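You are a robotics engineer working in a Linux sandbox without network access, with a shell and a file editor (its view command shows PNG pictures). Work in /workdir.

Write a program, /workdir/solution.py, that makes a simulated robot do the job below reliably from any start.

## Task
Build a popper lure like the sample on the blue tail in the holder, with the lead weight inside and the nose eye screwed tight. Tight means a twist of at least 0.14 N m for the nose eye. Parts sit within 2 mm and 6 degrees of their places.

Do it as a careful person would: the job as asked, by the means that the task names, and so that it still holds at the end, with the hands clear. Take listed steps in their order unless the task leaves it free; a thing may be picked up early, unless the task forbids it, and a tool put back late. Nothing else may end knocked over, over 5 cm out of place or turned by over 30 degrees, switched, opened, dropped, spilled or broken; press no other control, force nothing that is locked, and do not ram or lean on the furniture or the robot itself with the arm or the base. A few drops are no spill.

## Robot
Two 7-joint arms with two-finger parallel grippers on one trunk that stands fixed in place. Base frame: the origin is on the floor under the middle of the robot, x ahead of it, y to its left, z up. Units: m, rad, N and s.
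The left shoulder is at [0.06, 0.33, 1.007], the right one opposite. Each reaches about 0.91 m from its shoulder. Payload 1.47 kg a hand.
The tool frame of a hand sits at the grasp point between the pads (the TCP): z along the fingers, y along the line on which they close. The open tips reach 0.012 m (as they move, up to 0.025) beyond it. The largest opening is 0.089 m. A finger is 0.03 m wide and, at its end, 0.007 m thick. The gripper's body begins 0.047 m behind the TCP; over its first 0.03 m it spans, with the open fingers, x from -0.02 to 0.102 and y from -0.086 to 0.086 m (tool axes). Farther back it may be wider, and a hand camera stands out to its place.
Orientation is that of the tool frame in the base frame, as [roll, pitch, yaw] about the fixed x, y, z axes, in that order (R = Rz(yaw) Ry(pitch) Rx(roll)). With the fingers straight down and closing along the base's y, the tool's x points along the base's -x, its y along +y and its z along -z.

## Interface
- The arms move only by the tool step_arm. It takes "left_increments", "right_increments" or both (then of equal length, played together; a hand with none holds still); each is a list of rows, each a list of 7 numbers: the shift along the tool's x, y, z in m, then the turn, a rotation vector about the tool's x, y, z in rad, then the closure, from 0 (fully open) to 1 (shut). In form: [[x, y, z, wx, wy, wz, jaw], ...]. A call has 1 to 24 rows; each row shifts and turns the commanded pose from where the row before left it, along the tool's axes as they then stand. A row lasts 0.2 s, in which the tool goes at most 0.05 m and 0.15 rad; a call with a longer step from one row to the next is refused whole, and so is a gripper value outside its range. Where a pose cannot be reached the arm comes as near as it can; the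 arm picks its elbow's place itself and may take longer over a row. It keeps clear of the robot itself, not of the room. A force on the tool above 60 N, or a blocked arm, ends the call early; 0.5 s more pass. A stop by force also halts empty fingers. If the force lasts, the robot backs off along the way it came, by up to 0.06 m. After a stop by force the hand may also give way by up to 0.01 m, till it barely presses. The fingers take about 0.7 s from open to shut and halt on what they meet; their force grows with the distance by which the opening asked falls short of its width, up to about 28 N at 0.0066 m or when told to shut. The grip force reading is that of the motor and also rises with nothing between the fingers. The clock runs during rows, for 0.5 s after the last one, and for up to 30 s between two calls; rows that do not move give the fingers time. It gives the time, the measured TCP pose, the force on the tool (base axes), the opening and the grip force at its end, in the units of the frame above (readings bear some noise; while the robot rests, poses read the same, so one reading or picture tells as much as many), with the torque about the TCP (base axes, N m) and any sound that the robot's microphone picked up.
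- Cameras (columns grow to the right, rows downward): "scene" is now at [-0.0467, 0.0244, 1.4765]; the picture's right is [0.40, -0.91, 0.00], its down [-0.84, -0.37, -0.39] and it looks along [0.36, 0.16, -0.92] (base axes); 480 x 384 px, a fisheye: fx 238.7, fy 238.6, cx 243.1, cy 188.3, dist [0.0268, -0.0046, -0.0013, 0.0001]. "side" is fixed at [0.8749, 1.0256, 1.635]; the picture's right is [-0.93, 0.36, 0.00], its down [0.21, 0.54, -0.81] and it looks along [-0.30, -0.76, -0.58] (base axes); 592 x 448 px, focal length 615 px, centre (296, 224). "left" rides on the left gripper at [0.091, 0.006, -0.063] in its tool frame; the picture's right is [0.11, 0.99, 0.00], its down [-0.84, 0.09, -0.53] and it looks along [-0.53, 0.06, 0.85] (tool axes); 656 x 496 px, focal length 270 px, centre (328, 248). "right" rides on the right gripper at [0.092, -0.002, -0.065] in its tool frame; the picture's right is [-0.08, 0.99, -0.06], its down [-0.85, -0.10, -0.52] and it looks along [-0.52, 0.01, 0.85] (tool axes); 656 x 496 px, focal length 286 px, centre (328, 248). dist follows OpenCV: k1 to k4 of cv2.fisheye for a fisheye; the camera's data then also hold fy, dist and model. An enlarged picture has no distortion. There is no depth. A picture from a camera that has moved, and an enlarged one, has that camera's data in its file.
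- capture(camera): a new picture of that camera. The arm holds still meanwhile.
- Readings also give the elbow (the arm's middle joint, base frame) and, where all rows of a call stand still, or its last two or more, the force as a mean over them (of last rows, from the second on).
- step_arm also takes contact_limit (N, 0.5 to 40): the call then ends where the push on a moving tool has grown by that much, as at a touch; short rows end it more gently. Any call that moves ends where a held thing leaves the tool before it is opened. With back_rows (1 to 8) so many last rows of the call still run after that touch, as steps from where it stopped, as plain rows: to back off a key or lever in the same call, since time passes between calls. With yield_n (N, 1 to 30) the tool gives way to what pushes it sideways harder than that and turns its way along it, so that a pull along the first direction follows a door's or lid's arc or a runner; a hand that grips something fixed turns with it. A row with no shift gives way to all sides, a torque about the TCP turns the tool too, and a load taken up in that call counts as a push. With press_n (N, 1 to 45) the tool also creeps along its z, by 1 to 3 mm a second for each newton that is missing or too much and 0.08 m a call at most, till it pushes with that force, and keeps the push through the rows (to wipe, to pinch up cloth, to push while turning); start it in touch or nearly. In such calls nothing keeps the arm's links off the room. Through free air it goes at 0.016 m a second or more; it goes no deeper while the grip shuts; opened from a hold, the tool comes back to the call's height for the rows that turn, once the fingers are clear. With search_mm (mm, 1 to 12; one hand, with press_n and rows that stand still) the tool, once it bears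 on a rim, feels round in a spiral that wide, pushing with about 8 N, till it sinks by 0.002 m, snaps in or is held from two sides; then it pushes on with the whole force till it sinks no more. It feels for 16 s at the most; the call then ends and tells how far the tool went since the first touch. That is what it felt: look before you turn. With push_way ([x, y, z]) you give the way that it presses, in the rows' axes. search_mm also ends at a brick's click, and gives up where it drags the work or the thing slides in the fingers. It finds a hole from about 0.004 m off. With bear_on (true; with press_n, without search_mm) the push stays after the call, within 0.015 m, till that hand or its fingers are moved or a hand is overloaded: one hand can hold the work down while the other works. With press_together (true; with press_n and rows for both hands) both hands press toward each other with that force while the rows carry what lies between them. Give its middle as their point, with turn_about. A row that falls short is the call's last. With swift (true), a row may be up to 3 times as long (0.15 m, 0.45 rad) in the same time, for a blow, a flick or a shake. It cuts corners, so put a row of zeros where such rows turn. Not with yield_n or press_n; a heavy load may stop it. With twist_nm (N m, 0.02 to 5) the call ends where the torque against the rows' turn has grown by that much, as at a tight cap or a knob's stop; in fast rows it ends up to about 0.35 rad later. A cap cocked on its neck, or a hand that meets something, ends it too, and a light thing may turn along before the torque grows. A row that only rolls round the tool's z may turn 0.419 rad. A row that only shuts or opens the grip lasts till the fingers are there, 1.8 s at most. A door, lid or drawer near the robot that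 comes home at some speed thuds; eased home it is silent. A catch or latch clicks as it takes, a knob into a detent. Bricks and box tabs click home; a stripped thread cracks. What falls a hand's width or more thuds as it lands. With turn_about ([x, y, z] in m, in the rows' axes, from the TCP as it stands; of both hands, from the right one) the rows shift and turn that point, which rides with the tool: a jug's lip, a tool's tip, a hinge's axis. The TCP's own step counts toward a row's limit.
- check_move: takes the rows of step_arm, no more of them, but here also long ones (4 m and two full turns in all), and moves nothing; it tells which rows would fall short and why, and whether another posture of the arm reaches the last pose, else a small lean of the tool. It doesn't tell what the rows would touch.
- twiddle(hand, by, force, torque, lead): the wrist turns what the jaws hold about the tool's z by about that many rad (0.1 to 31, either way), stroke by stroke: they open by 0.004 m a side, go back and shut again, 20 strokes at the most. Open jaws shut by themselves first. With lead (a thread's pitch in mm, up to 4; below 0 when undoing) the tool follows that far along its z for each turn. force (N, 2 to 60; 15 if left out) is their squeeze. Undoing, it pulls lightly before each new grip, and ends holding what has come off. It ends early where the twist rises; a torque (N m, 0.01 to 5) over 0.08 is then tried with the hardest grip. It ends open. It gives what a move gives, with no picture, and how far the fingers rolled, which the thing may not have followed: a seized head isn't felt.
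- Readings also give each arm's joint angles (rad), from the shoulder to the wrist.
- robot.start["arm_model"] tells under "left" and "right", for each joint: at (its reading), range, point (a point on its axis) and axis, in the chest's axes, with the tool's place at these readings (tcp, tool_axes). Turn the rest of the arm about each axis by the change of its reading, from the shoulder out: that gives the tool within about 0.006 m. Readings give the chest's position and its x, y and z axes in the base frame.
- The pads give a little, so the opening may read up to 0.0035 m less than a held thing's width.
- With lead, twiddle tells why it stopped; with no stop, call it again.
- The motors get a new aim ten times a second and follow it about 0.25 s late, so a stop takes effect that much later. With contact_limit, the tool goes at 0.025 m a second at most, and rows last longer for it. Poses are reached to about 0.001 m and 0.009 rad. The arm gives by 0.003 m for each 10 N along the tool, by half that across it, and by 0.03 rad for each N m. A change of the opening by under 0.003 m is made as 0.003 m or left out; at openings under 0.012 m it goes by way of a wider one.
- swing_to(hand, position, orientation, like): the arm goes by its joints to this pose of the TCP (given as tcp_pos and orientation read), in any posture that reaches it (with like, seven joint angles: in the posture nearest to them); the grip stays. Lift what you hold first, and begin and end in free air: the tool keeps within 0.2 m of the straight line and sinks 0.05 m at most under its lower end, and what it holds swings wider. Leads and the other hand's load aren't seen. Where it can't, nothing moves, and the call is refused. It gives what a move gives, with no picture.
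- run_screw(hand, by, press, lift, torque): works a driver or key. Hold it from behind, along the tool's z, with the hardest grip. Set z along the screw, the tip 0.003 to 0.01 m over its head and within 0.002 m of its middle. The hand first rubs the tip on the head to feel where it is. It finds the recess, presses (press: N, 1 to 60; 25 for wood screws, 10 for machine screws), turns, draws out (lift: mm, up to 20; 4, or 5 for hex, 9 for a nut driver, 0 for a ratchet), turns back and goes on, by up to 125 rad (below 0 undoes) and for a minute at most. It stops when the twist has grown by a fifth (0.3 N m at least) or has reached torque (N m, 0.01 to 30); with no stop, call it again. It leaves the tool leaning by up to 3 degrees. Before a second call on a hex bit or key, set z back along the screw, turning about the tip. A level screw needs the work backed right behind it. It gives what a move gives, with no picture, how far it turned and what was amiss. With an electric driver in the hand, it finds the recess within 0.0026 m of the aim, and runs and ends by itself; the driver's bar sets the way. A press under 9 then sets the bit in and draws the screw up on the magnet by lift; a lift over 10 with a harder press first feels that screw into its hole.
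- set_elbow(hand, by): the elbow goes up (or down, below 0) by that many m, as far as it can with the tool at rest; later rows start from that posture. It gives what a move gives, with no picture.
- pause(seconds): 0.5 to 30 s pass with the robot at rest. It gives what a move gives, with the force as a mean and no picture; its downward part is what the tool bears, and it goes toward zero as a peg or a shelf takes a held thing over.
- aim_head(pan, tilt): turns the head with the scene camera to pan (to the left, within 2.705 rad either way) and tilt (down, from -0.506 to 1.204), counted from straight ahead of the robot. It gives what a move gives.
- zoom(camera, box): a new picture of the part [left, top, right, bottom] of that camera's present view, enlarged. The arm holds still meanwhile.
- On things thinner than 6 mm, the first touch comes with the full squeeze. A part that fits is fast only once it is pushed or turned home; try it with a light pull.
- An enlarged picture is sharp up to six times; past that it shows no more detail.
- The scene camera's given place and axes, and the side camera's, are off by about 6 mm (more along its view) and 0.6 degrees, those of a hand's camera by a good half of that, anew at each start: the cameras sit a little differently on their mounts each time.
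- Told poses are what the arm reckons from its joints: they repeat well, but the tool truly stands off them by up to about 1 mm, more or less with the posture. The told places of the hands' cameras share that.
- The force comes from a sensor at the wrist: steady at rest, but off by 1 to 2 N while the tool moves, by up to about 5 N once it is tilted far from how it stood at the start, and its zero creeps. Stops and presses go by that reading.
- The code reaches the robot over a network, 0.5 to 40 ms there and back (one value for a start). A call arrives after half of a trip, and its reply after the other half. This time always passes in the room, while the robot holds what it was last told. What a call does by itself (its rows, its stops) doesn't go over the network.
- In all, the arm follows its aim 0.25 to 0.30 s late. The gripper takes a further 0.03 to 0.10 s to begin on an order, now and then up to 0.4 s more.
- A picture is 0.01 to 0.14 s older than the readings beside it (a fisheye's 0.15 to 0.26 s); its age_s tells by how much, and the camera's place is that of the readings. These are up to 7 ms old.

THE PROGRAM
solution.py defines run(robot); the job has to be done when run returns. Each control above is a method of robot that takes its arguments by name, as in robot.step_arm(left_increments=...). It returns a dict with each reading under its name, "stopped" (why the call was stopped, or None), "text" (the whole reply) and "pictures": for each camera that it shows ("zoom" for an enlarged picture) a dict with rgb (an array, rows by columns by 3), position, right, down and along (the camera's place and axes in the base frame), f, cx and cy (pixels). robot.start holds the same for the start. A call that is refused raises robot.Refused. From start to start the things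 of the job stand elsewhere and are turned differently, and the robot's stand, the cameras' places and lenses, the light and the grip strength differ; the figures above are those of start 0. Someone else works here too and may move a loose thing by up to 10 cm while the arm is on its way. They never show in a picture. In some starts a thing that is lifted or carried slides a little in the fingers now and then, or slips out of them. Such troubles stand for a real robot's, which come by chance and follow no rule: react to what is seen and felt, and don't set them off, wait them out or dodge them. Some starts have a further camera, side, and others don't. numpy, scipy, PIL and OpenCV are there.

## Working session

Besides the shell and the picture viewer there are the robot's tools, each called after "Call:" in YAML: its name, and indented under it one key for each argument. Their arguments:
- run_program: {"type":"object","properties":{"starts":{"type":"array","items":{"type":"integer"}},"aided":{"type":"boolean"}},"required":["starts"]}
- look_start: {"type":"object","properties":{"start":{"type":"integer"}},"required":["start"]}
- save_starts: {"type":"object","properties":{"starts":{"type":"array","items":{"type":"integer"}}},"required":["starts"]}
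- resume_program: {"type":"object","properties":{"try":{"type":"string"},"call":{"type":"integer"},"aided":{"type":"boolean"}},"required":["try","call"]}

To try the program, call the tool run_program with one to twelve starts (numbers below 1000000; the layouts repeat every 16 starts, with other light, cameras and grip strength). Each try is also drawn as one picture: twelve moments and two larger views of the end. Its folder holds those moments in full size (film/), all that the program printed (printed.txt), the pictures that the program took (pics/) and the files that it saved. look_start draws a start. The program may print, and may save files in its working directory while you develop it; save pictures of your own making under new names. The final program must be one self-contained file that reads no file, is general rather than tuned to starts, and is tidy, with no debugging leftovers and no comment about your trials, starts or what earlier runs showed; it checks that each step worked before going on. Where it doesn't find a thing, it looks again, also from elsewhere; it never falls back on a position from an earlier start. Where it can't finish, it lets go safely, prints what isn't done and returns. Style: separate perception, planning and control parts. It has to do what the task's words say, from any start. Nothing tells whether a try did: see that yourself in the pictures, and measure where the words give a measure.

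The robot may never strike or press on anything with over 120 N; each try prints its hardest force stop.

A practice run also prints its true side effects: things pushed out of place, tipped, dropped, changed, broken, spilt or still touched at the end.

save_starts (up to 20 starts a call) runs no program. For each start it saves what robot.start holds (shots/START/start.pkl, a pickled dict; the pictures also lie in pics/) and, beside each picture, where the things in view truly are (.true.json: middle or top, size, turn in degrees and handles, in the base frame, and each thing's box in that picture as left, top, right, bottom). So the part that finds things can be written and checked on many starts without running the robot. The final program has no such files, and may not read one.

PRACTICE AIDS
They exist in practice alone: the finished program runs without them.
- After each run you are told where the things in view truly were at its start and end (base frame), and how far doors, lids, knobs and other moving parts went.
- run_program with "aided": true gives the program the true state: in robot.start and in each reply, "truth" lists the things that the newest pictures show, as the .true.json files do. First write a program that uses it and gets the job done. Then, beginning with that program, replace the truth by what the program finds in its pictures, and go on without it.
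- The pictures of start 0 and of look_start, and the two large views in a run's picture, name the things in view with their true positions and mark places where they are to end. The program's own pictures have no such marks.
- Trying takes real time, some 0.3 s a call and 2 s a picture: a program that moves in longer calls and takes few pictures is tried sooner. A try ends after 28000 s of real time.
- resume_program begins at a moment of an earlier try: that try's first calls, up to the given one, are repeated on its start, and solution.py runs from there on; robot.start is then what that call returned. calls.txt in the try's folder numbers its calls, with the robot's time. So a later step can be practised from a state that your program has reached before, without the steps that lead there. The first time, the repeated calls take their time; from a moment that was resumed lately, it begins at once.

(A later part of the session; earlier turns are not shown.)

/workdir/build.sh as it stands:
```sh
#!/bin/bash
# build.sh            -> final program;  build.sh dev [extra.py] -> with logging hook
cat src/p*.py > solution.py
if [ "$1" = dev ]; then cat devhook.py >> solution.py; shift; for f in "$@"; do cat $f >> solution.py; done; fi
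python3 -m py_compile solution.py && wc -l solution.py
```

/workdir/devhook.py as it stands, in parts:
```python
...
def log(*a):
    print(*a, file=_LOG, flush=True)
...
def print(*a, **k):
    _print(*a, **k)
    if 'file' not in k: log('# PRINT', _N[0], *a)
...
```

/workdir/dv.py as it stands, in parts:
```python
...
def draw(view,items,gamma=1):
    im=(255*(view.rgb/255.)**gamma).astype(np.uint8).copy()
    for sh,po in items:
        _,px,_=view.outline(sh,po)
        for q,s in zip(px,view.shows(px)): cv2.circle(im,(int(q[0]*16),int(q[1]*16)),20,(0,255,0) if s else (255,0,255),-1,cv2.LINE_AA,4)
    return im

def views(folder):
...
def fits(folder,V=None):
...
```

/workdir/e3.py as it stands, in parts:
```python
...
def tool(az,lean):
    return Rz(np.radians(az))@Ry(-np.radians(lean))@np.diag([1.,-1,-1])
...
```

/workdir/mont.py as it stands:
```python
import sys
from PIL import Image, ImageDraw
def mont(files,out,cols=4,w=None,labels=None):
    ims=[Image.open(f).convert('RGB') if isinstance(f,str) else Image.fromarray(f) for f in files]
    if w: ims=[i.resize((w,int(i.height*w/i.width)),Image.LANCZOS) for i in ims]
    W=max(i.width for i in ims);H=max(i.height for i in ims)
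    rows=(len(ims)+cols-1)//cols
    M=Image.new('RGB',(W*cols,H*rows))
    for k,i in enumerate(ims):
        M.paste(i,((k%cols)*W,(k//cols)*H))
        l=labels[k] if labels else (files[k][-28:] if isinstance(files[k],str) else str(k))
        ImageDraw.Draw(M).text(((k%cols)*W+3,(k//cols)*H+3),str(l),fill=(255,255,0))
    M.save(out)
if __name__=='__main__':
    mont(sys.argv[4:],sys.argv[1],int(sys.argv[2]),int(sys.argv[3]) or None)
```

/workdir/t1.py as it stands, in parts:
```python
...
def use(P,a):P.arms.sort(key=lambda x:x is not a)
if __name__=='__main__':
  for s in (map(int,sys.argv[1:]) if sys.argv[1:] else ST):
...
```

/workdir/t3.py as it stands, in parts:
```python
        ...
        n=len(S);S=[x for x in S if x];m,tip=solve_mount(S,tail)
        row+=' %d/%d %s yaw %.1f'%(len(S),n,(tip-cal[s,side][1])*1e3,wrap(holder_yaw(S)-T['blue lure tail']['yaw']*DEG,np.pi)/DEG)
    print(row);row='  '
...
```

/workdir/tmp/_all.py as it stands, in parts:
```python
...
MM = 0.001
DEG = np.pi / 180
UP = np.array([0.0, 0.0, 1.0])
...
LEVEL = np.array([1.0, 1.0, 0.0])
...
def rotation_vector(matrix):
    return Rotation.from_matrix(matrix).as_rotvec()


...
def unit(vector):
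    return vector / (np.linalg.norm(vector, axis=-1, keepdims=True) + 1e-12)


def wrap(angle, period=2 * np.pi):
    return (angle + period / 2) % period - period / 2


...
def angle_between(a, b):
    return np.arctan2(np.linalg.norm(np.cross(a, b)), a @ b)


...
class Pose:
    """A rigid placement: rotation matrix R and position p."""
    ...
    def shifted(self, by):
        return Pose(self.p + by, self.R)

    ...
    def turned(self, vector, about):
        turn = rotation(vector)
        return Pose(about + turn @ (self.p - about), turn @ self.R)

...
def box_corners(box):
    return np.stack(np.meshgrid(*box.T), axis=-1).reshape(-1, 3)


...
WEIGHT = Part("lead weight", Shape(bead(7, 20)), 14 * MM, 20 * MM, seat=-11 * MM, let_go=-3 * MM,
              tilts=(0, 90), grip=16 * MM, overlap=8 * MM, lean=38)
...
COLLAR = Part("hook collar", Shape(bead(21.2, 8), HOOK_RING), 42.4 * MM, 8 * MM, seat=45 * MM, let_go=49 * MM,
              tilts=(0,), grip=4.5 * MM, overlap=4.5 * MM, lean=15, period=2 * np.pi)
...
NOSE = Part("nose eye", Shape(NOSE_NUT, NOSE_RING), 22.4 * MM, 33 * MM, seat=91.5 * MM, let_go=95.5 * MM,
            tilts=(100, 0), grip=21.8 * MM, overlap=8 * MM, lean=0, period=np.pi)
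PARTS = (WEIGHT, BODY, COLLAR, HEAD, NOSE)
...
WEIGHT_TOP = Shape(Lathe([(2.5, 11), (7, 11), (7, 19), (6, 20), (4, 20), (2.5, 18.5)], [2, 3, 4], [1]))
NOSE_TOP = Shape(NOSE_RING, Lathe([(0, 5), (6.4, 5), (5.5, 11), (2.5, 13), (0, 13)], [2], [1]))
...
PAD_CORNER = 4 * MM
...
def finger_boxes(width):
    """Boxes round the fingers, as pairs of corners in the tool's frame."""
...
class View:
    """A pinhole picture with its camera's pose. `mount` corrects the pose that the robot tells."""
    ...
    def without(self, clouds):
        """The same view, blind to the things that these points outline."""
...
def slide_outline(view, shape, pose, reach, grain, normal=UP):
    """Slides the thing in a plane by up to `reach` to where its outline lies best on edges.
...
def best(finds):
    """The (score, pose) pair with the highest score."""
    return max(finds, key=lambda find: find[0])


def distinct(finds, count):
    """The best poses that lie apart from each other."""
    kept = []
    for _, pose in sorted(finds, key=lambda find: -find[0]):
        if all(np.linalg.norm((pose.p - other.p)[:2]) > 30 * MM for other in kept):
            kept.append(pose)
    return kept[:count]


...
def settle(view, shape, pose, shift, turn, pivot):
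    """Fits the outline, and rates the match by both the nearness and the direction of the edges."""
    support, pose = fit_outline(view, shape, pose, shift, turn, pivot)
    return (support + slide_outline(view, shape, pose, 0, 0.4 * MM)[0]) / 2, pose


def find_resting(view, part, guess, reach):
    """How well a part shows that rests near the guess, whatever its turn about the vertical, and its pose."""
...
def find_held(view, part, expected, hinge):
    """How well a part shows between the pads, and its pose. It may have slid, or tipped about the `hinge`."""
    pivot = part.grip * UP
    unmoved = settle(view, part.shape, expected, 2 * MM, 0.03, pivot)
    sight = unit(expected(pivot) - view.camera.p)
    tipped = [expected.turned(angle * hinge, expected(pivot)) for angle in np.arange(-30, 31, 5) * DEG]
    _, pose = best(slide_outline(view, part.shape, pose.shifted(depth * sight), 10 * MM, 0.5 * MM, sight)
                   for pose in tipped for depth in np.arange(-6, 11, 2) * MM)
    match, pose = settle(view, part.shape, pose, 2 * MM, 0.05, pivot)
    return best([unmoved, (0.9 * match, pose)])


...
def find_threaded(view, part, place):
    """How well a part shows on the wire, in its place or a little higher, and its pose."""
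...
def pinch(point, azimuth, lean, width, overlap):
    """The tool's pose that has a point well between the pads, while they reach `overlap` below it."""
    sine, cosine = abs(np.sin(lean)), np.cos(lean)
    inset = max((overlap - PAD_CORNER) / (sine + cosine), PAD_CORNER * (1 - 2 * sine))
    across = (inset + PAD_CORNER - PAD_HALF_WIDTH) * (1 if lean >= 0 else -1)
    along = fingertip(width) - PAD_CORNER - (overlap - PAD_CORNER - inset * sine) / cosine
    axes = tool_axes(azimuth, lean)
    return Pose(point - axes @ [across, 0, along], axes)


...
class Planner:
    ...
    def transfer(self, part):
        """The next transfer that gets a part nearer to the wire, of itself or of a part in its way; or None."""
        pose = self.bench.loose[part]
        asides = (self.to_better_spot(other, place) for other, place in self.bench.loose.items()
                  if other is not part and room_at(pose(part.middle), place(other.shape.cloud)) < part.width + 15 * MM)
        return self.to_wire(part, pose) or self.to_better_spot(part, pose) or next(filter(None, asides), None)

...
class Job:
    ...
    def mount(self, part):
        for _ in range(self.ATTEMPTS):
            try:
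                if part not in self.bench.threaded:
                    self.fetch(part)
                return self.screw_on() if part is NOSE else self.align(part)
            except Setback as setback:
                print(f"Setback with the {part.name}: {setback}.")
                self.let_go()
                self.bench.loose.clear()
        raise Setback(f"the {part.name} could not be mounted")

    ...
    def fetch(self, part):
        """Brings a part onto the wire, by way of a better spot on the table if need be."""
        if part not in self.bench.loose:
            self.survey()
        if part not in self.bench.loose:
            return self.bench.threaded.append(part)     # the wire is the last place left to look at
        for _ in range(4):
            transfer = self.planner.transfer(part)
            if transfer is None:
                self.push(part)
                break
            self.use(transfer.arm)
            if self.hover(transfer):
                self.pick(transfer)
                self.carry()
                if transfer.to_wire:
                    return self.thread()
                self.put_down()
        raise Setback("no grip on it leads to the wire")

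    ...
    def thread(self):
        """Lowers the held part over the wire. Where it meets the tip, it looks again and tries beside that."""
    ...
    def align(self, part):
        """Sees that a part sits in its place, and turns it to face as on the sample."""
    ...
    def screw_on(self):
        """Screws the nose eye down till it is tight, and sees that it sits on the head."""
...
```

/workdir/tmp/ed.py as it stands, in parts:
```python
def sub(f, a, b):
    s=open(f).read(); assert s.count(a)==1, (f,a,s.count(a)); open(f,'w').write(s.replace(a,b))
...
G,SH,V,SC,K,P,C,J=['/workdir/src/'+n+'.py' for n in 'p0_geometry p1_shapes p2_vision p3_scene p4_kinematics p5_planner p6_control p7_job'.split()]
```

View /workdir/tmp/m.png

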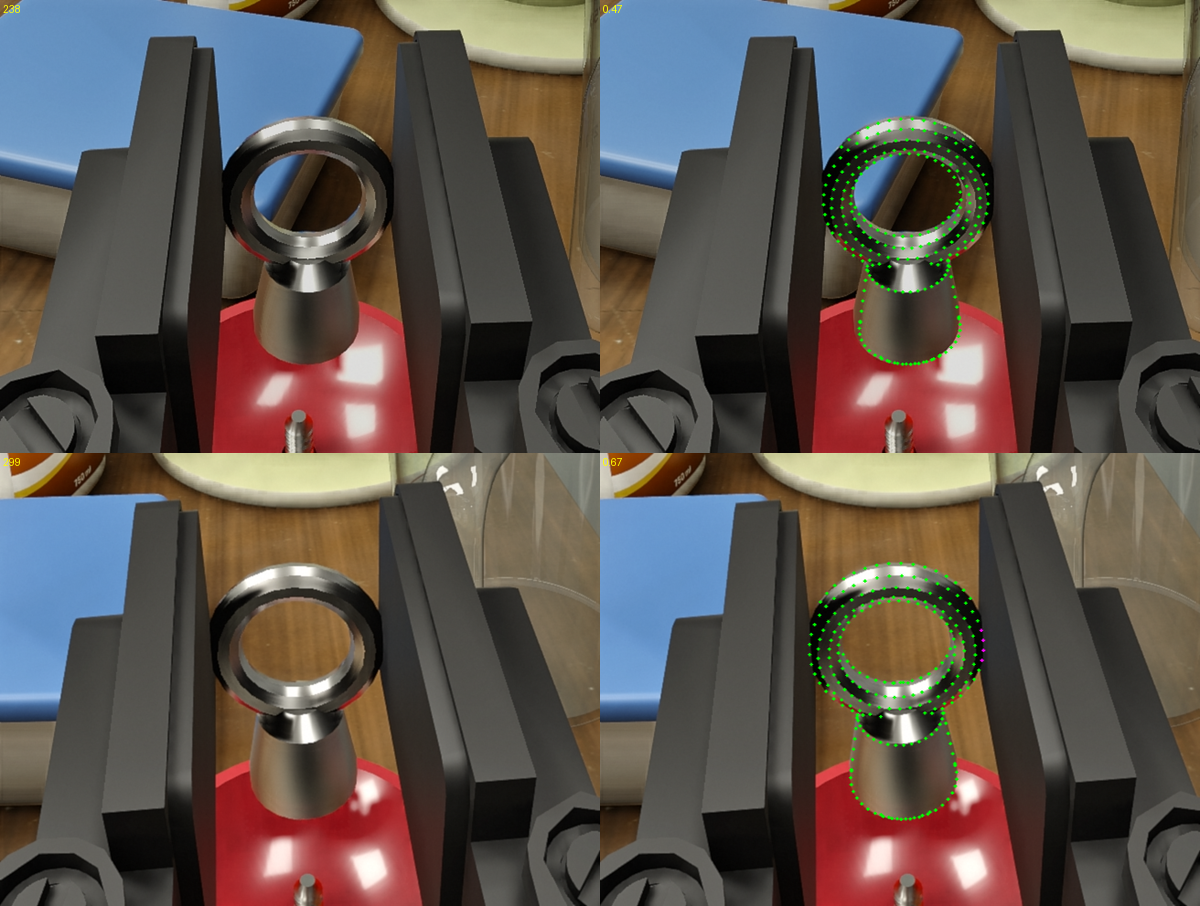

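```bash
cd /workdir && cat > tmp/q2.py <<'E'
from dv import *
cases=[]
for f in ['runs/028_start183','runs/025_start154']:
    V=views(f)
    for name,a in fits(f,V):
        if name=='find_held' and a[1] is NOSE: cases.append(a)
ims=[];lab=[]
for view,part,expected,hinge in cases:
    pivot=part.grip*UP; sight=unit(expected(pivot)-view.camera.p);out=[]
    print(view.n,'now %.3f'%find_held(view,part,expected,hinge)[0])
    for ang in np.arange(-40,41,5):
        for depth in np.arange(-6,22,4):
            p=expected.turned(ang*DEG*hinge,expected(pivot)).shifted(depth*MM*sight)
            s,p=slide_outline(view,part.shape,p,10*MM,.5*MM,sight)
            m,q=settle(view,part.shape,p,2*MM,.05,pivot)
            out.append((m,s,ang,depth,q))
    out.sort(key=lambda o:-o[0])
    for m,s,ang,depth,q in out[:6]:
        print('  %.3f %.3f'%(m,s),ang,depth,'tool d',(q(pivot)-expected(pivot))@view.tool.R*1e3,'rot',rotation_vector(q.R@expected.R.T)@view.tool.R/DEG,'mouth',(q.p-expected.p)*1e3)
    print('  by slide',[(round(o[0],2),round(o[1],2),o[2],o[3]) for o in sorted(out,key=lambda o:-o[1])[:6]])
    ims.append(draw(view,[(NOSE.shape,out[0][4])]));lab.append('%d %.2f'%(view.n,out[0][0]))
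mont(ims,'tmp/m.png',3,600,lab)
E
PYTHONPATH=$PYTHONPATH:. OMP_NUM_THREADS=1 timeout 500 python3 tmp/q2.py | sed 's/np.float64//g; s/np.int64//g'
```

```text
238 now 0.469
  0.692 0.410 -5 2 tool d [-0.52  0.74  0.11] rot [-0.35 -0.04  1.63] mouth [ 0.2  -0.05 -0.49]
  0.690 0.409 5 -2 tool d [ 0.25  0.74 -0.56] rot [-0.39  1.2   1.53] mouth [-0.09 -0.18  0.17]
  0.686 0.430 0 -2 tool d [ 0.1   0.74 -0.44] rot [-0.37  0.73  1.63] mouth [-0.13 -0.15  0.04]
  0.685 0.489 0 2 tool d [-0.27  0.75 -0.12] rot [-0.42  0.33  1.64] mouth [ 0.08 -0.09 -0.28]
  0.586 0.475 -5 6 tool d [-3.51  0.6   2.65] rot [-0.53 -2.72  0.98] mouth [ 2.13  0.41 -2.99]
  0.552 0.420 5 -6 tool d [ 2.76  0.51 -2.74] rot [-0.64  2.91  0.76] mouth [-1.91 -0.75  2.3 ]
  by slide [((0.69), 0.49, (0), (2)), ((0.59), 0.48, (-5), (6)), ((0.46), 0.43, (-10), (14)), ((0.51), 0.43, (-5), (10)), ((0.69), 0.43, (0), (-2)), ((0.43), 0.43, (-10), (10))]
299 now 0.672
  0.678 0.480 0 2 tool d [0.47 0.14 0.17] rot [-2.26  0.12 -0.24] mouth [ 0.13 -0.08  0.49]
  0.674 0.407 5 -2 tool d [ 1.04  0.11 -0.31] rot [-2.24  0.85 -0.18] mouth [-0.17 -0.05  0.98]
  0.673 0.485 0 -2 tool d [ 0.87  0.12 -0.17] rot [-2.26  0.51 -0.29] mouth [-0.13 -0.09  0.83]
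  0.660 0.441 5 -6 tool d [ 1.64  0.08 -0.83] rot [-2.23  1.29 -0.27] mouth [-0.61 -0.07  1.47]
  0.578 0.473 -5 6 tool d [-2.14  0.13  2.42] rot [-2.04 -2.48 -0.51] mouth [ 1.81 -0.12 -1.66]
  0.500 0.417 -5 2 tool d [-0.49  0.11  1.28] rot [-0.16 -2.26 -0.09] mouth [ 0.49 -0.12 -0.24]
  by slide [((0.67), 0.49, (0), (-2)), ((0.68), 0.48, (0), (2)), ((0.58), 0.47, (-5), (6)), ((0.66), 0.44, (5), (-6)), ((0.5), 0.42, (-5), (2)), ((0.42), 0.41, (-10), (10))]
348 now 0.521
  0.526 0.289 0 2 tool d [-0.13  0.19 -0.08] rot [ 2.49  0.7  -0.61] mouth [ 0.17 -0.59 -0.13]
  0.516 0.264 5 -2 tool d [ 0.3   0.15 -0.46] rot [ 2.57  1.25 -0.87] mouth [-0.07 -0.63  0.23]
  0.456 0.252 -5 2 tool d [-0.77  0.26  0.25] rot [ 2.17 -1.7   0.06] mouth [-0.3  -0.38 -0.7 ]
  0.429 0.280 0 -2 tool d [ 0.82  0.24 -1.19] rot [ 0.87 -0.1  -0.09] mouth [-1.36 -0.24  0.61]
  0.371 0.249 -5 6 tool d [-3.88  0.85  3.4 ] rot [ 0.42 -2.97 -0.79] mouth [ 2.81 -1.38 -3.2 ]
  0.364 0.254 5 -6 tool d [ 3.86 -0.5  -3.71] rot [ 1.82  3.42 -0.76] mouth [-3.    0.34  3.21]
  by slide [((0.53), 0.29, (0), (2)), ((0.43), 0.28, (0), (-2)), ((0.32), 0.27, (10), (10)), ((0.52), 0.26, (5), (-2)), ((0.29), 0.26, (5), (18)), ((0.28), 0.26, (10), (14))]
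```

```bash
cd /workdir && cat > tmp/mkheld.py <<'E'
from dv import *
import os
out=[]
for f in sorted(glob.glob('runs/*/fits.pkl')):
    f=os.path.dirname(f)
    if int(f[5:8])<19: continue
    want=[]
    with open(f+'/fits.pkl','rb') as h:
        while True:
            try:name,a=pickle.load(h)
            except EOFError:break
            if name=='find_held':want.append(a)
    ns={a[0][1] for a in want};P={}
    with open(f+'/views.pkl','rb') as h:
        while True:
            try:r=pickle.load(h)
            except EOFError:break
            if r[0] in ns:P[r[0]]=r
    for a in want:
        if len(a)==4: out.append((f[5:],P[a[0][1]],a[1][1],a[2][1],a[3][1]))
pickle.dump(out,open('tmp/held.pkl','wb'));print(len(out))
E
PYTHONPATH=$PYTHONPATH:. OMP_NUM_THREADS=1 timeout 500 python3 tmp/mkheld.py
cat > tmp/q3.py <<'E'
from dv import *
def held():
    for f,(n,side,pic,m,po,w),k,pose,hinge in pickle.load(open('tmp/held.pkl','rb')):
        pic=dict(pic);pic['rgb']=cv2.imdecode(pic['rgb'],1);po=Pose(**po)
        v=View(pic,Pose(**m)).without([po(box_corners(b)) for b in finger_boxes(w)]);v.n=n;v.tool=po;v.tag='%s:%d'%(f.replace('_start','/'),n)
        yield v,PARTS[k],Pose(**pose),hinge
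def new(view, part, expected, hinge):
    pivot = part.grip * UP
    sight = unit(expected(pivot) - view.camera.p)
    tipped = [expected.turned(angle * hinge, expected(pivot)) for angle in np.arange(-30, 31, 5) * DEG]
    finds = [slide_outline(view, part.shape, pose.shifted(depth * sight), 10 * MM, 0.5 * MM, sight)
                   for pose in tipped for depth in np.arange(-6, 11, 2) * MM]
    starts=[expected,slide_outline(view, part.shape, expected, 2 * MM, 0.2 * MM, sight)[1]]+[p for _,p in sorted(finds,key=lambda f:-f[0])[:8]]
    return [settle(view, part.shape, pose, 2 * MM, 0.05, pivot) for pose in starts]
if __name__=='__main__':
  R=[]
  for a in held():
    v,part,e,h=a
    R.append((v.tag,PARTS.index(part),e.__dict__,v.tool.__dict__,[(m,p.__dict__) for m,p in [find_held(*a)]+new(*a)]))
  pickle.dump(R,open('tmp/heldres.pkl','wb'))
E
PYTHONPATH=$PYTHONPATH:. OMP_NUM_THREADS=1 timeout 3000 python3 tmp/q3.py
```

```text
249
```

```bash
cd /workdir && cat > tmp/q4.py <<'E'
from dv import *
R=pickle.load(open('tmp/heldres.pkl','rb'))
for k,part in enumerate(PARTS):
    rows=[r for r in R if r[1]==k];print(part.name,len(rows))
    ms=[]
    for tag,_,e,tool,res in rows:
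        e=Pose(**e);tool=Pose(**tool);res=[(m,Pose(**p)) for m,p in res]
        i=int(np.argmax([m for m,_ in res]));m,p=res[i];m0,p0=res[0];ms.append((m0,m))
        d=np.linalg.norm((p.p-p0.p)[:2])*1e3; de=np.linalg.norm((p.p-e.p)[:2])*1e3
        if d>0.8 or m<0.5 or de>2: print('  ',tag,'old %.2f best[%d] %.2f'%(m0,i,m),'old-best %.1f'%d,'best-exp',(p.p-e.p)*1e3,'tilt %.1f'%(angle_between(p.axis,e.axis)/DEG),'unmoved %.2f %.2f'%(res[1][0],res[2][0]))
    print('  pct old',np.percentile(np.array(ms)[:,0],[0,5,25,50]),'new',np.percentile(np.array(ms)[:,1],[0,5,25,50]))
E
PYTHONPATH=$PYTHONPATH:. OMP_NUM_THREADS=1 timeout 300 python3 tmp/q4.py
```

```text
lead weight 51
   023/146:155 old 0.52 best[5] 0.74 old-best 5.0 best-exp [-0.56 -0.92 -1.83] tilt 0.7 unmoved 0.16 0.73
   023/146:161 old 0.65 best[3] 0.72 old-best 0.0 best-exp [-4.27  1.2   4.22] tilt 3.5 unmoved 0.61 0.61
  pct old [0.44 0.53 0.6  0.62] new [0.58 0.6  0.64 0.67]
white body 50
   025/164:181 old 0.85 best[7] 0.86 old-best 0.9 best-exp [0.85 0.72 0.09] tilt 1.3 unmoved 0.85 0.85
  pct old [0.65 0.75 0.78 0.8 ] new [0.66 0.75 0.78 0.8 ]
hook collar 48
   026/168:278 old 0.50 best[6] 0.59 old-best 1.3 best-exp [-0.76  0.58 -1.21] tilt 2.7 unmoved 0.40 0.44
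   028/181:147 old 0.46 best[9] 0.48 old-best 0.6 best-exp [0.34 0.48 0.05] tilt 1.6 unmoved 0.46 0.46
  pct old [0.46 0.5  0.58 0.62] new [0.48 0.57 0.63 0.68]
red head 49
   020/138:260 old 0.77 best[9] 0.79 old-best 2.1 best-exp [-2.    0.4  -0.55] tilt 2.6 unmoved 0.77 0.77
   025/154:256 old 0.80 best[4] 0.82 old-best 1.7 best-exp [-1.41 -1.28 -1.03] tilt 2.1 unmoved 0.80 0.80
   028/186:184 old 0.76 best[6] 0.78 old-best 2.0 best-exp [-1.68 -0.53  0.04] tilt 2.1 unmoved 0.76 0.76
   028/187:274 old 0.54 best[4] 0.65 old-best 1.2 best-exp [ 1.14 -1.41  0.64] tilt 2.3 unmoved 0.40 0.53
  pct old [0.54 0.62 0.68 0.7 ] new [0.65 0.66 0.69 0.7 ]
nose eye 51
   020/137:238 old 0.64 best[10] 0.72 old-best 0.3 best-exp [ 1.42  2.24 -0.54] tilt 1.1 unmoved 0.26 0.71
   023/149:283 old 0.63 best[9] 0.70 old-best 0.2 best-exp [2.35 0.05 0.09] tilt 1.5 unmoved 0.25 0.70
   025/159:277 old 0.63 best[9] 0.70 old-best 0.3 best-exp [ 2.34 -0.3   0.92] tilt 1.2 unmoved 0.25 0.70
   026/172:266 old 0.53 best[7] 0.62 old-best 1.0 best-exp [ 1.47 -0.88 -0.34] tilt 1.8 unmoved 0.48 0.61
   028/183:238 old 0.47 best[10] 0.69 old-best 3.8 best-exp [-0.13 -0.15  0.04] tilt 1.8 unmoved 0.47 0.68
  pct old [0.47 0.55 0.62 0.66] new [0.53 0.64 0.68 0.69]
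```

```bash
cd /workdir && cat tmp/ed.py && cat > tmp/e30.py <<'E'
from ed import *
sub(SC,'''def distinct(finds, count):
    """The best poses that lie apart from each other."""
    kept = []
    for _, pose in sorted(finds, key=lambda find: -find[0]):
''','''def ranked(finds):
    """The poses of (score, pose) pairs, the best first."""
    return [pose for _, pose in sorted(finds, key=itemgetter(0), reverse=True)]


def distinct(finds, count):
    """The best poses that lie apart from each other."""
    kept = []
    for pose in ranked(finds):
''')
sub(SC,'''    return max(finds, key=lambda find: find[0])''','''    return max(finds, key=itemgetter(0))''')
sub(SC,'''    unmoved = settle(view, part.shape, expected, 2 * MM, 0.03, pivot)
    sight = unit(expected(pivot) - view.camera.p)
    tipped = [expected.turned(angle * hinge, expected(pivot)) for angle in np.arange(-30, 31, 5) * DEG]
    _, pose = best(slide_outline(view, part.shape, pose.shifted(depth * sight), 10 * MM, 0.5 * MM, sight)
                   for pose in tipped for depth in np.arange(-6, 11, 2) * MM)
    match, pose = settle(view, part.shape, pose, 2 * MM, 0.05, pivot)
    return best([unmoved, (0.9 * match, pose)])
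''','''    sight = unit(expected(pivot) - view.camera.p)
    _, nearby = slide_outline(view, part.shape, expected, 2 * MM, 0.2 * MM, sight)
    unmoved = best(settle(view, part.shape, pose, 2 * MM, 0.03, pivot) for pose in (expected, nearby))
    tipped = [expected.turned(angle * hinge, expected(pivot)) for angle in np.arange(-30, 31, 5) * DEG]
    moved = ranked(slide_outline(view, part.shape, pose.shifted(depth * sight), 10 * MM, 0.5 * MM, sight)
                   for pose in tipped for depth in np.arange(-6, 11, 2) * MM)
    match, pose = best(settle(view, part.shape, pose, 2 * MM, 0.05, pivot) for pose in moved[:8])
    return best([unmoved, (0.9 * match, pose)])
''')
E
PYTHONPATH=tmp python3 tmp/e30.py
cat > tmp/q5.py <<'E'
# robustness: perturb the expected pose as if the part had slid / tipped, and see whether the fit comes back
import sys;sys.path.insert(0,'tmp')
from q3 import *
rng=np.random.default_rng(0);R={}
for i,(v,part,e,h) in enumerate(held()):
    if i%int(sys.argv[1]):continue
    m,p=find_held(v,part,e,h)
    for mode in ('slide','tip'):
        d=v.tool.R@(np.array([1,0,1])*rng.normal(size=3));d=unit(d)*rng.uniform(2,6)*MM
        q=p.shifted(d) if mode=='slide' else p.turned(rng.uniform(-15,15)*DEG*h,p(part.grip*UP)).shifted(d/2)
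        m2,p2=find_held(v,part,q,h)
        R.setdefault((part.name,mode),[]).append((np.linalg.norm((p2.p-p.p)[:2])*1e3,m2-m))
for k,r in sorted(R.items()):
    r=np.array(r);print(k,len(r),'err pct50/90/max',np.percentile(r[:,0],[50,90,100]),'dmatch min %.2f'%r[:,1].min())
E
PYTHONPATH=$PYTHONPATH:. OMP_NUM_THREADS=1 timeout 560 python3 tmp/q5.py 2
```

```text
def sub(f, a, b):
    s=open(f).read(); assert s.count(a)==1, (f,a,s.count(a)); open(f,'w').write(s.replace(a,b))
def between(f, a, b, new):
    s=open(f).read(); i=s.index(a); j=s.index(b,i) if b else len(s); open(f,'w').write(s[:i]+new+s[j:])
G,SH,V,SC,K,P,C,J=['/workdir/src/'+n+'.py' for n in 'p0_geometry p1_shapes p2_vision p3_scene p4_kinematics p5_planner p6_control p7_job'.split()]
('hook collar', 'slide') 25 err pct50/90/max [0.07 0.21 0.49] dmatch min -0.10
('hook collar', 'tip') 25 err pct50/90/max [0.15 0.34 0.43] dmatch min -0.10
('lead weight', 'slide') 26 err pct50/90/max [0.05 0.18 3.46] dmatch min -0.16
('lead weight', 'tip') 26 err pct50/90/max [0.04 0.17 0.26] dmatch min -0.06
('nose eye', 'slide') 26 err pct50/90/max [0.13 0.33 0.56] dmatch min -0.07
('nose eye', 'tip') 26 err pct50/90/max [0.19 0.41 0.55] dmatch min -0.07
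('red head', 'slide') 24 err pct50/90/max [0.01 0.57 1.64] dmatch min -0.09
('red head', 'tip') 24 err pct50/90/max [0.01 1.96 2.78] dmatch min -0.11
('white body', 'slide') 24 err pct50/90/max [0.01 0.36 1.05] dmatch min -0.08
('white body', 'tip') 24 err pct50/90/max [0.01 0.62 1.62] dmatch min -0.08
```

```bash
cd /workdir && cat > tmp/q6.py <<'E'
import re,glob,numpy as np
D={}
for f in sorted(glob.glob('runs/02[568]_start*/log.txt')):
    for l in open(f):
        m=re.match(r'# (\d+) (find_threaded|find_resting) v\d+ (\w+ \w+) P\(.*?\)( [\d.]+)? => \[(-?[\d.]+)',l)
        if m and m[4] in (None,' 0.008'): D.setdefault((m[2],m[3]),[]).append((float(m[5]),f[5:8]+'/'+f[14:17]+':'+m[1]))
        m=re.match(r'# (\d+) (find_tip) .* => \[(-?[\d.]+)',l)
        if m: D.setdefault((m[2],''),[]).append((float(m[3]),f[5:8]+'/'+f[14:17]+':'+m[1]))
for k,v in sorted(D.items()):
    v.sort();print(k,len(v),'median %.2f'%np.median([a for a,_ in v]),' '.join('%.2f@%s'%x for x in v[:7]))
E
python3 tmp/q6.py
```

```text
('find_resting', 'hook collar') 40 median 0.69 0.04@028/184:140 0.58@026/173:145 0.60@025/166:150 0.62@025/166:174 0.66@026/172:142 0.66@028/179:141 0.66@028/178:164
('find_resting', 'lead weight') 46 median 0.65 0.02@025/155:96 0.59@026/168:94 0.60@026/167:107 0.61@025/166:104 0.62@025/153:95 0.62@026/154:95 0.62@025/159:106
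('find_resting', 'nose eye') 66 median 0.69 0.31@026/168:401 0.40@025/154:329 0.56@025/154:341 0.56@025/162:288 0.59@025/155:265 0.59@028/186:221 0.60@028/183:279
('find_resting', 'red head') 36 median 0.81 0.08@025/161:185 0.77@028/179:182 0.77@028/187:266 0.77@026/173:200 0.78@026/171:200 0.78@026/169:225 0.78@025/160:199
('find_resting', 'white body') 39 median 0.94 0.88@026/174:194 0.88@026/165:122 0.91@028/186:114 0.92@028/179:119 0.92@025/158:134 0.92@026/174:133 0.93@028/181:118
('find_threaded', 'hook collar') 90 median 0.68 0.56@026/172:177 0.58@025/159:196 0.59@028/188:199 0.60@026/172:193 0.60@026/168:289 0.61@028/180:160 0.61@025/156:234
('find_threaded', 'lead weight') 35 median 0.60 0.52@026/173:113 0.54@025/166:121 0.54@026/165:115 0.56@028/188:149 0.57@028/178:108 0.57@025/159:124 0.57@028/186:108
('find_threaded', 'nose eye') 146 median 0.67 0.00@028/183:249 0.21@025/154:768 0.21@025/154:762 0.21@025/154:692 0.22@025/154:686 0.22@025/154:535 0.22@025/154:796
('find_threaded', 'red head') 96 median 0.70 0.10@026/154:505 0.12@026/154:343 0.12@026/154:424 0.12@026/154:383 0.12@026/154:262 0.14@026/154:302 0.14@026/154:545
('find_threaded', 'white body') 43 median 0.77 0.16@026/174:354 0.17@026/174:550 0.18@026/174:556 0.21@026/174:360 0.22@026/174:446 0.22@026/174:452 0.22@026/174:544
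('find_tip', '') 174 median 1.00 0.15@025/160:262 0.15@025/164:431 0.19@025/153:249 0.19@025/156:326 0.19@026/175:126 0.27@025/158:264 0.27@028/180:124
```

```bash
cd /workdir && sed -e "s/name=='find_held'/name=='find_threaded' or name=='find_resting' and a[3][1]<.01/" -e "s/want.append(a)/want.append(a+[name])/" -e "s/<19/<25/" -e "s/if len(a)==4: out.append((f\[5:\],P\[a\[0\]\[1\]\],a\[1\]\[1\],a\[2\]\[1\],a\[3\]\[1\]))/out.append((f[5:],P[a[0][1]],a[1][1],a[2][1],a[-1]))/" -e "s/held.pkl/rest.pkl/" tmp/mkheld.py > tmp/mkrest.py && PYTHONPATH=$PYTHONPATH:. python3 tmp/mkrest.py
cat > tmp/q7.py <<'E'
from dv import *
def data():
    for f,(n,side,pic,m,po,w),k,pose,name in pickle.load(open('tmp/rest.pkl','rb')):
        pic=dict(pic);pic['rgb']=cv2.imdecode(pic['rgb'],1);po=Pose(**po)
        v=View(pic,Pose(**m)).without([po(box_corners(b)) for b in finger_boxes(w)]);v.n=n;v.tool=po;v.tag='%s:%d'%(f.replace('_start','/'),n)
        yield v,PARTS[k],Pose(**pose),name
if __name__=='__main__':
  rng=np.random.default_rng(0)
  for v,part,e,name in data():
    if part not in (NOSE,COLLAR,WEIGHT) or v.tag.startswith('025/154') and v.n>350: continue
    m,p=find_resting(v,part,e,.008) if name=='find_resting' else find_threaded(v,part,e)
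    if m>0.66: continue
    shape=part.shape if name=='find_resting' else {WEIGHT: WEIGHT_TOP, NOSE: NOSE_TOP}.get(part, part.shape)
    piv=part.grip*UP if part is NOSE else part.middle
    nrm=UP if name=='find_resting' else unit((v.camera.p-e.p)*LEVEL)
    c=[]
    for a in (range(-16,17,4) if part is not WEIGHT else [0]):
        _,q=slide_outline(v,shape,p.turned(a*DEG*UP,p(piv)),3*MM,.2*MM,nrm)
        c.append(settle(v,shape,q,[3*MM,3*MM,MM] if name=='find_resting' else [.7*MM,.7*MM,2*MM],[.01,.01,.1],piv))
    m2,q=best(c)
    d=(q(piv)-p(piv))*1e3;dy=wrap(q.yaw-p.yaw)/DEG
    if m2>m+0.04: print(v.tag,name[5:],part.name,'%.2f->%.2f'%(m,m2),d,'yaw %.1f'%dy,flush=True)
E
PYTHONPATH=$PYTHONPATH:. OMP_NUM_THREADS=1 timeout 570 python3 tmp/q7.py
```

```text
642
025/154:329 resting nose eye 0.61->0.66 [-0.09  0.03  0.01] yaw -3.8
025/154:341 resting nose eye 0.65->0.69 [ 0.05 -0.02  0.05] yaw 0.1
025/159:258 resting nose eye 0.61->0.69 [ 0.07  0.22 -1.99] yaw -2.9
025/162:288 resting nose eye 0.56->0.66 [ 0.04 -0.09 -0.05] yaw 0.1
025/163:158 threaded hook collar 0.66->0.72 [-0.06 -0.01  0.05] yaw 0.8
026/168:401 resting nose eye 0.31->0.65 [ 4.09  0.92 -1.43] yaw 17.6
026/172:177 threaded hook collar 0.56->0.65 [ 0.27  0.02 -0.21] yaw 1.4
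026/172:259 resting nose eye 0.63->0.71 [ 0.02 -0.02 -0.96] yaw -3.3
026/176:192 threaded hook collar 0.65->0.70 [-0.01  0.    0.  ] yaw 0.7
028/182:176 threaded hook collar 0.62->0.66 [ 0.15  0.05 -0.1 ] yaw -0.3
028/183:249 threaded nose eye 0.00->0.24 [-0.01  0.31  2.02] yaw 0.2
028/183:261 threaded nose eye 0.31->0.38 [ 0.   -0.08  1.9 ] yaw 0.3
028/184:462 threaded nose eye 0.61->0.69 [-0.17 -0.09  0.07] yaw -0.7
028/185:177 threaded hook collar 0.65->0.71 [-0.05  0.01  0.05] yaw -0.6
```

```bash
cd /workdir && cat >> tmp/q6.py <<'E'
print()
for k,v in sorted(D.items()):
    if k[0]=='find_threaded': print(k,' '.join('%.2f@%s'%x for x in v if .27<x[0]<.57))
E
python3 tmp/q6.py | tail -5
```

```text
('find_threaded', 'hook collar') 0.56@026/172:177
('find_threaded', 'lead weight') 0.52@026/173:113 0.54@025/166:121 0.54@026/165:115 0.56@028/188:149 0.57@028/178:108
('find_threaded', 'nose eye') 0.28@025/154:383 0.29@025/154:359 0.31@025/154:803 0.31@028/183:261 0.32@028/183:255 0.32@025/154:547 0.33@025/154:623 0.34@025/154:395 0.34@025/154:698 0.34@025/154:472 0.35@025/154:774 0.36@025/154:365 0.46@026/173:478 0.51@026/173:445 0.54@026/173:440
('find_threaded', 'red head') 
('find_threaded', 'white body') 
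```

```bash
cd /workdir && cat > tmp/q8.py <<'E'
import sys;sys.path.insert(0,'tmp')
from q7 import *
T,Fa=[],[]
for v,part,e,name in data():
    if part is NOSE and name=='find_threaded':
        false=v.tag.startswith('025/154') or v.tag.startswith('028/183') and v.n<300
        (Fa if false else T).append((round(float(find_threaded(v,part,e)[0]),2),v.tag))
print('true',len(T),sorted(T)[:8]);print('false',len(Fa),sorted(Fa)[-8:])
E
PYTHONPATH=$PYTHONPATH:. OMP_NUM_THREADS=1 timeout 570 python3 tmp/q8.py
```

```text
true 120 [(0.61, '028/184:462'), (0.62, '025/155:394'), (0.62, '025/161:385'), (0.63, '025/158:274'), (0.64, '025/156:516'), (0.64, '025/160:426'), (0.64, '026/173:279'), (0.64, '026/173:418')]
false 26 [(0.29, '025/154:472'), (0.29, '025/154:547'), (0.29, '025/154:623'), (0.3, '025/154:365'), (0.3, '025/154:395'), (0.3, '025/154:698'), (0.31, '028/183:261'), (0.32, '028/183:255')]
```

```bash
cd /workdir && python3 - <<'E'
import json,glob,collections
S=collections.defaultdict(set)
for f in glob.glob('shots/*/**/*.true.json',recursive=True):
    d=json.load(open(f))
    L=d if isinstance(d,list) else next(v for v in d.values() if isinstance(v,list))
    for t in L:
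        if any(k in t['name'] for k in ('lure','weight','collar','eye','holder')): S[t['name']].add(str(t.get('size')))
for k,v in S.items():print(k,len(v),sorted(v)[:4])
E
ls shots | wc -l
```

```text
lead weight 1 ['[0.014, 0.014, 0.02]']
white lure body 1 ['[0.042, 0.042, 0.045]']
silver hook collar 1 ['[0.052, 0.042, 0.008]']
red lure head 1 ['[0.045, 0.045, 0.048]']
nose eye 1 ['[0.022, 0.014, 0.033]']
blue lure tail 1 ['[0.035, 0.035, 0.17]']
lure sample 1 ['[0.216, 0.066, 0.05]']
35
```

```bash
cd /workdir && grep -n "def ranked\|nearby\|SURE_MATCH, GOOD" src/p3_scene.py && tail -14 src/p7_job.py; python3 -m pyflakes --version; python3 -m flake8 --version; python3 -m pycodestyle --version
```

```text
1:SURE_MATCH, GOOD_MATCH, FAIR_MATCH = 0.6, 0.46, 0.35
9:def ranked(finds):
152:    _, nearby = slide_outline(view, part.shape, expected, 2 * MM, 0.2 * MM, sight)
153:    unmoved = best(settle(view, part.shape, pose, 2 * MM, 0.03, pivot) for pose in (expected, nearby))
        return strained - hand.twist(axis)


def run(robot):
    job = Job(robot)
    for step in (job.build, job.withdraw):
        try:
            step()
        except Setback as setback:
            print(f"Stopped: {setback}.")
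    if job.to_do:
        print("Not mounted:", ", ".join(part.name for part in job.to_do))
    else:
        print("The lure is built and its nose eye is tight.")
python3.13: No module named pyflakes
python3.13: No module named flake8
python3.13: No module named pycodestyle
```

```bash
cd /workdir && cat mkres.py x7.py && PYTHONPATH=$PYTHONPATH:. python3 tmp/slips.py '02[03568]' | grep -v " nose" | cut -c1-190
cat > tmp/e31.py <<'E'
from ed import *
sub(SC,'0.6, 0.46, 0.35','0.6, 0.46, 0.4')
sub(P,'''    """The tool's pose that has a point well between the pads, while they reach `overlap` below it."""
    sine, cosine = abs(np.sin(lean)), np.cos(lean)
    inset = max((overlap - PAD_CORNER) / (sine + cosine), PAD_CORNER * (1 - 2 * sine))
''','''    """The tool's pose that has a point between the pads, with their lowest corners `overlap` straight below it."""
    sine, cosine = abs(np.sin(lean)), np.cos(lean)
    inset = max((overlap - PAD_CORNER) * sine, PAD_CORNER * (1 - 2 * sine))
''')
sub(J,'''            return self.bench.threaded.append(part)     # the wire is the last place left to look at
''','''            self.bench.threaded.append(part)    # the wire is the last place left to look at
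            return
''')
sub(J,'''                if transfer.to_wire:
                    return self.thread()
''','''                if transfer.to_wire:
                    self.thread()
                    return
''')
sub(J,'''                return self.screw_on() if part is NOSE else self.align(part)
''','''                if part is NOSE:
                    self.screw_on()
                else:
                    self.align(part)
                return
''')
sub(J,'''        except Setback as setback:
            print(f"Stopped: {setback}.")
''','''        except Exception as trouble:    # whatever it is, the hands must still let go
            print(f"Stopped: {trouble}.")
''')
E
cp -r src tmp/src_028 && PYTHONPATH=tmp python3 tmp/e31.py
```

```text
"""mkres.py RUNFOLDER side n_threaded -> xr.py : job state for resume tests"""
from dv import *
import re
folder,side,k=sys.argv[1],sys.argv[2],int(sys.argv[3])
mounts={}
with open(folder+'/views.pkl','rb') as f:
    while True:
        try:n,s,pic,m,po,w=pickle.load(f)
        except EOFError: break
        mounts[s]=(m['p'].tolist(),m['R'].tolist())
L=open(folder+'/log.txt').read()
tips=[[float(x)/1e3 for x in t.split()] for t in re.findall(r'solve_mount.*\), \[(.*?)\]\]',L)]
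yaw=float(re.search(r'find_threaded.*?yaw(\S+)',L).group(1))
sm=re.search(r'find_sample.*=> P\(\[(.*?)\] yaw(\S+)',L)
open('xr.py','w').write(f'''
def resumed(robot):
    robot.start['pictures'] = {{s: robot.capture(camera=s)['pictures'][s] for s in ('left', 'right')}}
    job = Job(robot)
    for h, t in zip(job.hands, {tips}):
        h.mount = Pose(*{mounts}[h.side]); h.wire_tip = np.array(t); h.opening = h.width
    if job.hand.side != '{side}': job.hands.reverse()
    job.bench = Bench(Pose().spun({yaw} * DEG)); job.bench.note_tip(job.hand.wire_tip)
    job.bench.sample = Pose(np.array({[float(x) for x in sm.group(1).split()]}) / 1e3, tilted({sm.group(2)} * DEG, np.pi / 2))
    job.bench.threaded = list(PARTS[:{k}])
    return job
''')
def _run(robot):
    job = resumed(robot)
    job.mount(PARTS[len(job.bench.threaded)])
020 138 117 white  dt 2.9 moved [  41. -185.   67.] lean 25 tail  706.9 -105. src [617.2 159.  800.4] yaw0.0 tilt0.0 -> (0.632, '[650.1  15.  819.1] yaw-168.4 tilt87.0')
020 138 220 red h  dt 2.3 moved [-18. -80.  67.] lean 38 tail  706.9 -105. src [711.8  65.7 800. ] yaw0.0 tilt0.0 -> (0.926, '[704.6  11.5 800. ] yaw0.0 tilt0.0')
020 143 92 lead   dt 1.5 moved [ 43. -34.  35.] lean 38 tail 688.   90.2  src [568.9 190.1 798.9] yaw0.0 tilt0.0 -> (0.585, '[607.5 154.6 805.9] yaw-30.6 tilt90.0')
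023 146 102 lead   dt 5.4 moved [ -35. -131.  175.] lean 38 tail 686.6 -21.8  src [713.7 146.5 800.9] yaw0.0 tilt0.0 -> (0.527, '[673.5  66.5 807.9] yaw-6.0 tilt90.0')
023 146 211 hook   dt 2.0 moved [ -4. -20.  77.] lean 25 tail 686.6 -21.8  src [677.6  88.3 800.9] yaw-173.6 tilt0.0 -> (0.63, '[677.2  69.5 800.9] yaw178.6 tilt0.0')
025 154 142 lead   dt 2.5 moved [-37.  54.  47.] lean 38 tail  707.4 -105. src [ 771.4 -228.8  800.2] yaw0.0 tilt0.0 -> (0.791, '[ 738.4 -178.6  800.2] yaw0.0 tilt0.0')
025 164 206 hook   dt 2.2 moved [  8. -18.  45.] lean 10 tail 619.3 -65.1  src [569.   37.4 796.2] yaw9.5 tilt0.0 -> (0.694, '[573.2  25.  796.2] yaw25.4 tilt0.0')
025 164 243 hook   dt 1.6 moved [ 3. -9. 46.] lean 10 tail 619.3 -65.1  src [573.7  25.6 796.2] yaw25.1 tilt0.0 -> (0.686, '[573.5  21.6 796.2] yaw29.0 tilt0.0')
025 166 154 hook   dt 3.8 moved [ 51. -84. 114.] lean 10 tail 629.2  60.1  src [527.3 202.6 799.3] yaw84.0 tilt0.0 -> (0.641, '[601.1 132.4 799.3] yaw65.8 tilt0.0')
026 154 123 white  dt 2.7 moved [ 16. -73.  54.] lean 25 tail  707.2 -104. src [616.8 159.1 800. ] yaw0.0 tilt0.0 -> (0.966, '[640.3  90.7 800. ] yaw0.0 tilt0.0')
026 154 209 red h  dt 3.9 moved [-17. -92. 116.] lean 25 tail  707.2 -104. src [711.7  65.8 800. ] yaw0.0 tilt0.0 -> None
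026 168 98 lead   dt 1.7 moved [  9. -55.  25.] lean 38 tail 653.9  92.7  src [607.8 324.2 805.5] yaw0.0 tilt0.0 -> (0.564, '[617.  294.4 812.5] yaw83.3 tilt90.0')
026 174 137 white  dt 4.1 moved [ 69.   6. 185.] lean 25 tail 631.   56.7  src [508.5  65.2 798.4] yaw0.0 tilt0.0 -> (0.682, '[573.5 118.6 817. ] yaw-145.4 tilt87.0')
026 174 198 white  dt 3.7 moved [ 17.  -2. 110.] lean 25 tail 631.   56.7  src [563.2  42.  817. ] yaw-163.3 tilt87.0 -> (0.687, '[547.1  16.2 843.4] yaw0.0 tilt180.0')
028 187 231 red h  dt 2.6 moved [40. 53. 64.] lean 25 tail 710.8  44.7  src [600.7 -50.7 792.9] yaw0.0 tilt0.0 -> (0.634, '[614.3 -54.8 813.9] yaw-17.2 tilt88.0')
028 188 97 lead   dt 1.8 moved [-14.  24.  45.] lean 38 tail 666.3  33.3  src [725.  -92.8 805.1] yaw0.0 tilt0.0 -> (0.774, '[712.8 -71.7 805.1] yaw0.0 tilt0.0')
```

```bash
cd /workdir && OMP_NUM_THREADS=1 timeout 560 python3 t1.py | cut -c1-150; PYTHONPATH=$PYTHONPATH:. python3 mkres.py runs/026_start154 right 3 && ./build.sh dev xr.py x7.py
```

```text
 0 cal8 tab4 | L 36/38> 34/38 r56 1s | L  3/25>  4/25 r21 1s | L -6/10>  4/10 r43 1s | L -3/25>  4/25 r36 1s | RELAYL -35/50> -82/50 r 6 | L -65/0> -4
 1 cal7 tab4 | L -33/38> -34/38 r 6 2s | L -27/25> -4/25 r46 1s | L -34/38> -19/38 r15 0s | L -11/25> -4/25 r30 1s | R -35/0> -45/100 r69 2s side -35/
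 2 cal8 tab4 | L 34/38> 31/38 r30 1s | R -30/25>  5/25 r22 1s | L 14/25>  1/25 r18 1s | R -7/25>  5/25 r47 1s | L -90/0> -29/100 r34 4s side 34/72 str
 3 cal8 tab4 | L -33/38> -34/38 r32 1s | L 29/25> -4/25 r13 1s | L -14/10> -4/10 r 4 0s | L 23/25> 10/25 r88 1s | R -76/0> -33/100 r72 2s side -40/72 
 4 cal7 tab3 | L 33/38> 32/38 r50 1s | R 60/50> 32/50 r 8 1s | R  4/0>  1/0 r10 1s | R -40/25>  1/25 r63 1s | L 126/0> 33/100 r83 2s side 41/72 str L 
 5 cal8 tab3 | L -30/38> -29/38 r12 1s | L -37/25>  1/25 r24 1s | L -25/0>  0/0 r14 1s | L 34/25>  1/25 r48 1s | RELAYL 18/25> 58/25 r15 | L 57/0> 32/
 6 cal8 tab4 | L 28/38> 29/38 r14 1s | L -27/25>  0/25 r27 1s | L -35/10>  0/10 r41 1s | L -19/25>  0/25 r47 1s | RELAYL -32/38> -48/38 r20 | L 131/0>
 7 cal7 tab4 | L 46/38> 39/38 r20 1s | L -4/25> -5/25 r31 1s | L 40/10> -5/10 r29 1s | L -19/25> -5/25 r54 1s | L 144/0> 40/100 r32 3s side 28/72 str 
 8 cal8 tab4 | L -34/38> -36/38 r76 1s | L 75/50> 39/50 r12 2s | L -3/10> -6/10 r33 1s | L -21/25> -6/25 r14 1s | RELAYL 53/38> 53/38 r14 | L-126/0> -
 9 cal7 tab4 | L -33/38> -24/38 r 3 2s | L -21/25>  5/25 r42 1s | L 57/50> 35/50 r 9 0s | L -21/25>  5/25 r42 1s | L 19/0> 82/100 r82 3s side 43/72 st
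10 cal8 tab3 | R 33/38> 22/38 r49 1s | R -4/25> -7/25 r56 2s | R 31/25> -7/25 r28 1s | R -21/38> -37/38 r57 2s | RELAYR 44/50> 57/50 r 3 | L 117/0> 31
11 cal7 tab4 | L -39/38> -24/38 r24 1s | L  5/25>  5/25 r14 1s | L -17/25>  5/25 r54 1s | L  5/25>  5/25 r53 1s | RELAYR -59/50> -50/50 r19 | R -49/0>
12 cal8 tab4 | R 60/38> 31/38 r13 1s | L -56/25> -1/25 r16 1s | L -3/10> -1/10 r60 1s | L 17/25> -1/25 r22 1s | RELAYR 86/25> 11/25 r 5 | L-108/0> -32
13 cal8 tab4 | R 41/50> 32/50 r11 1s | R -31/38> -12/38 r48 2s | L -39/25> -5/25 r15 1s | L  4/25> -5/25 r43 1s | RELAYR 68/25> -10/25 r30 | L-132/0> 
14 cal8 tab4 | RELAYL-152/-25>-129/-25 r 2 | L -39/38> -37/38 r25 3s | L 35/25> -7/25 r34 1s | L -33/10> -7/10 r13 1s | L -29/25> -7/25 r19 1s | L -28
15 cal8 tab4 | L -28/38> -34/38 r43 1s | L -75/50> -34/50 r11 1s | R 49/50> 31/50 r12 0s | L -4/25> -4/25 r27 1s | RELAYL -96/38> -99/38 r 5 | L 79/0>
1745 solution.py
```

Call:
resume_program:
  try: "026_start154"
  call: 198

```text
start 154: the program ran to its end; ended at 384 s after 85 calls; force stops 0; side effects: none; picture: runs/029_start154/film.png
truly, at the start (base frame, m): lead weight middle [0.68, -0.24, 0.81], turned -138.0 degrees; white lure body middle [0.617, 0.159, 0.823], turned 127.0 degrees; silver hook collar middle [0.603, -0.037, 0.804], turned -75.0 degrees; red lure head middle [0.712, 0.066, 0.824], turned 10.0 degrees; nose eye middle [0.643, -0.13, 0.805], turned 153.0 degrees
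truly, at the end (base frame, m): lead weight middle [0.707, -0.105, 0.872], turned -129.0 degrees; white lure body middle [0.707, -0.105, 0.896], turned 127.0 degrees; silver hook collar middle [0.707, -0.11, 0.922], turned -93.0 degrees; red lure head middle [0.708, -0.105, 0.95], turned -92.0 degrees; nose eye middle [0.643, -0.13, 0.805], turned 153.0 degrees; blue lure tail middle [0.707, -0.106, 0.888], turned -94.0 degrees; lure sample middle [0.798, -0.075, 0.825], turned -82.0 degrees; tackle drawer middle [0.756, 0.013, 0.681], slid to 0.0 (shut 0.0, open 0.32); blue tub lid middle [0.945, 0.015, 0.857], turned -93.0 degrees; measuring jug middle [0.954, -0.199, 0.873], turned 87.0 degrees; white rinse tub middle [0.945, 0.015, 0.83], turned -93.0 degrees; nail brush middle [0.938, 0.16, 0.817], turned 9.0 degrees
truly, parts that move: tackle drawer slides from 0 (shut) to 320 (open) mm: 0 at the start, 0 to 0 on the way, 0 at the end; tool drawer slides from 0 (shut) to 320 (open) mm: 0 at the start, 0 to 0 on the way, 0 at the end
Setback with the red head: it slipped out of the fingers.
```

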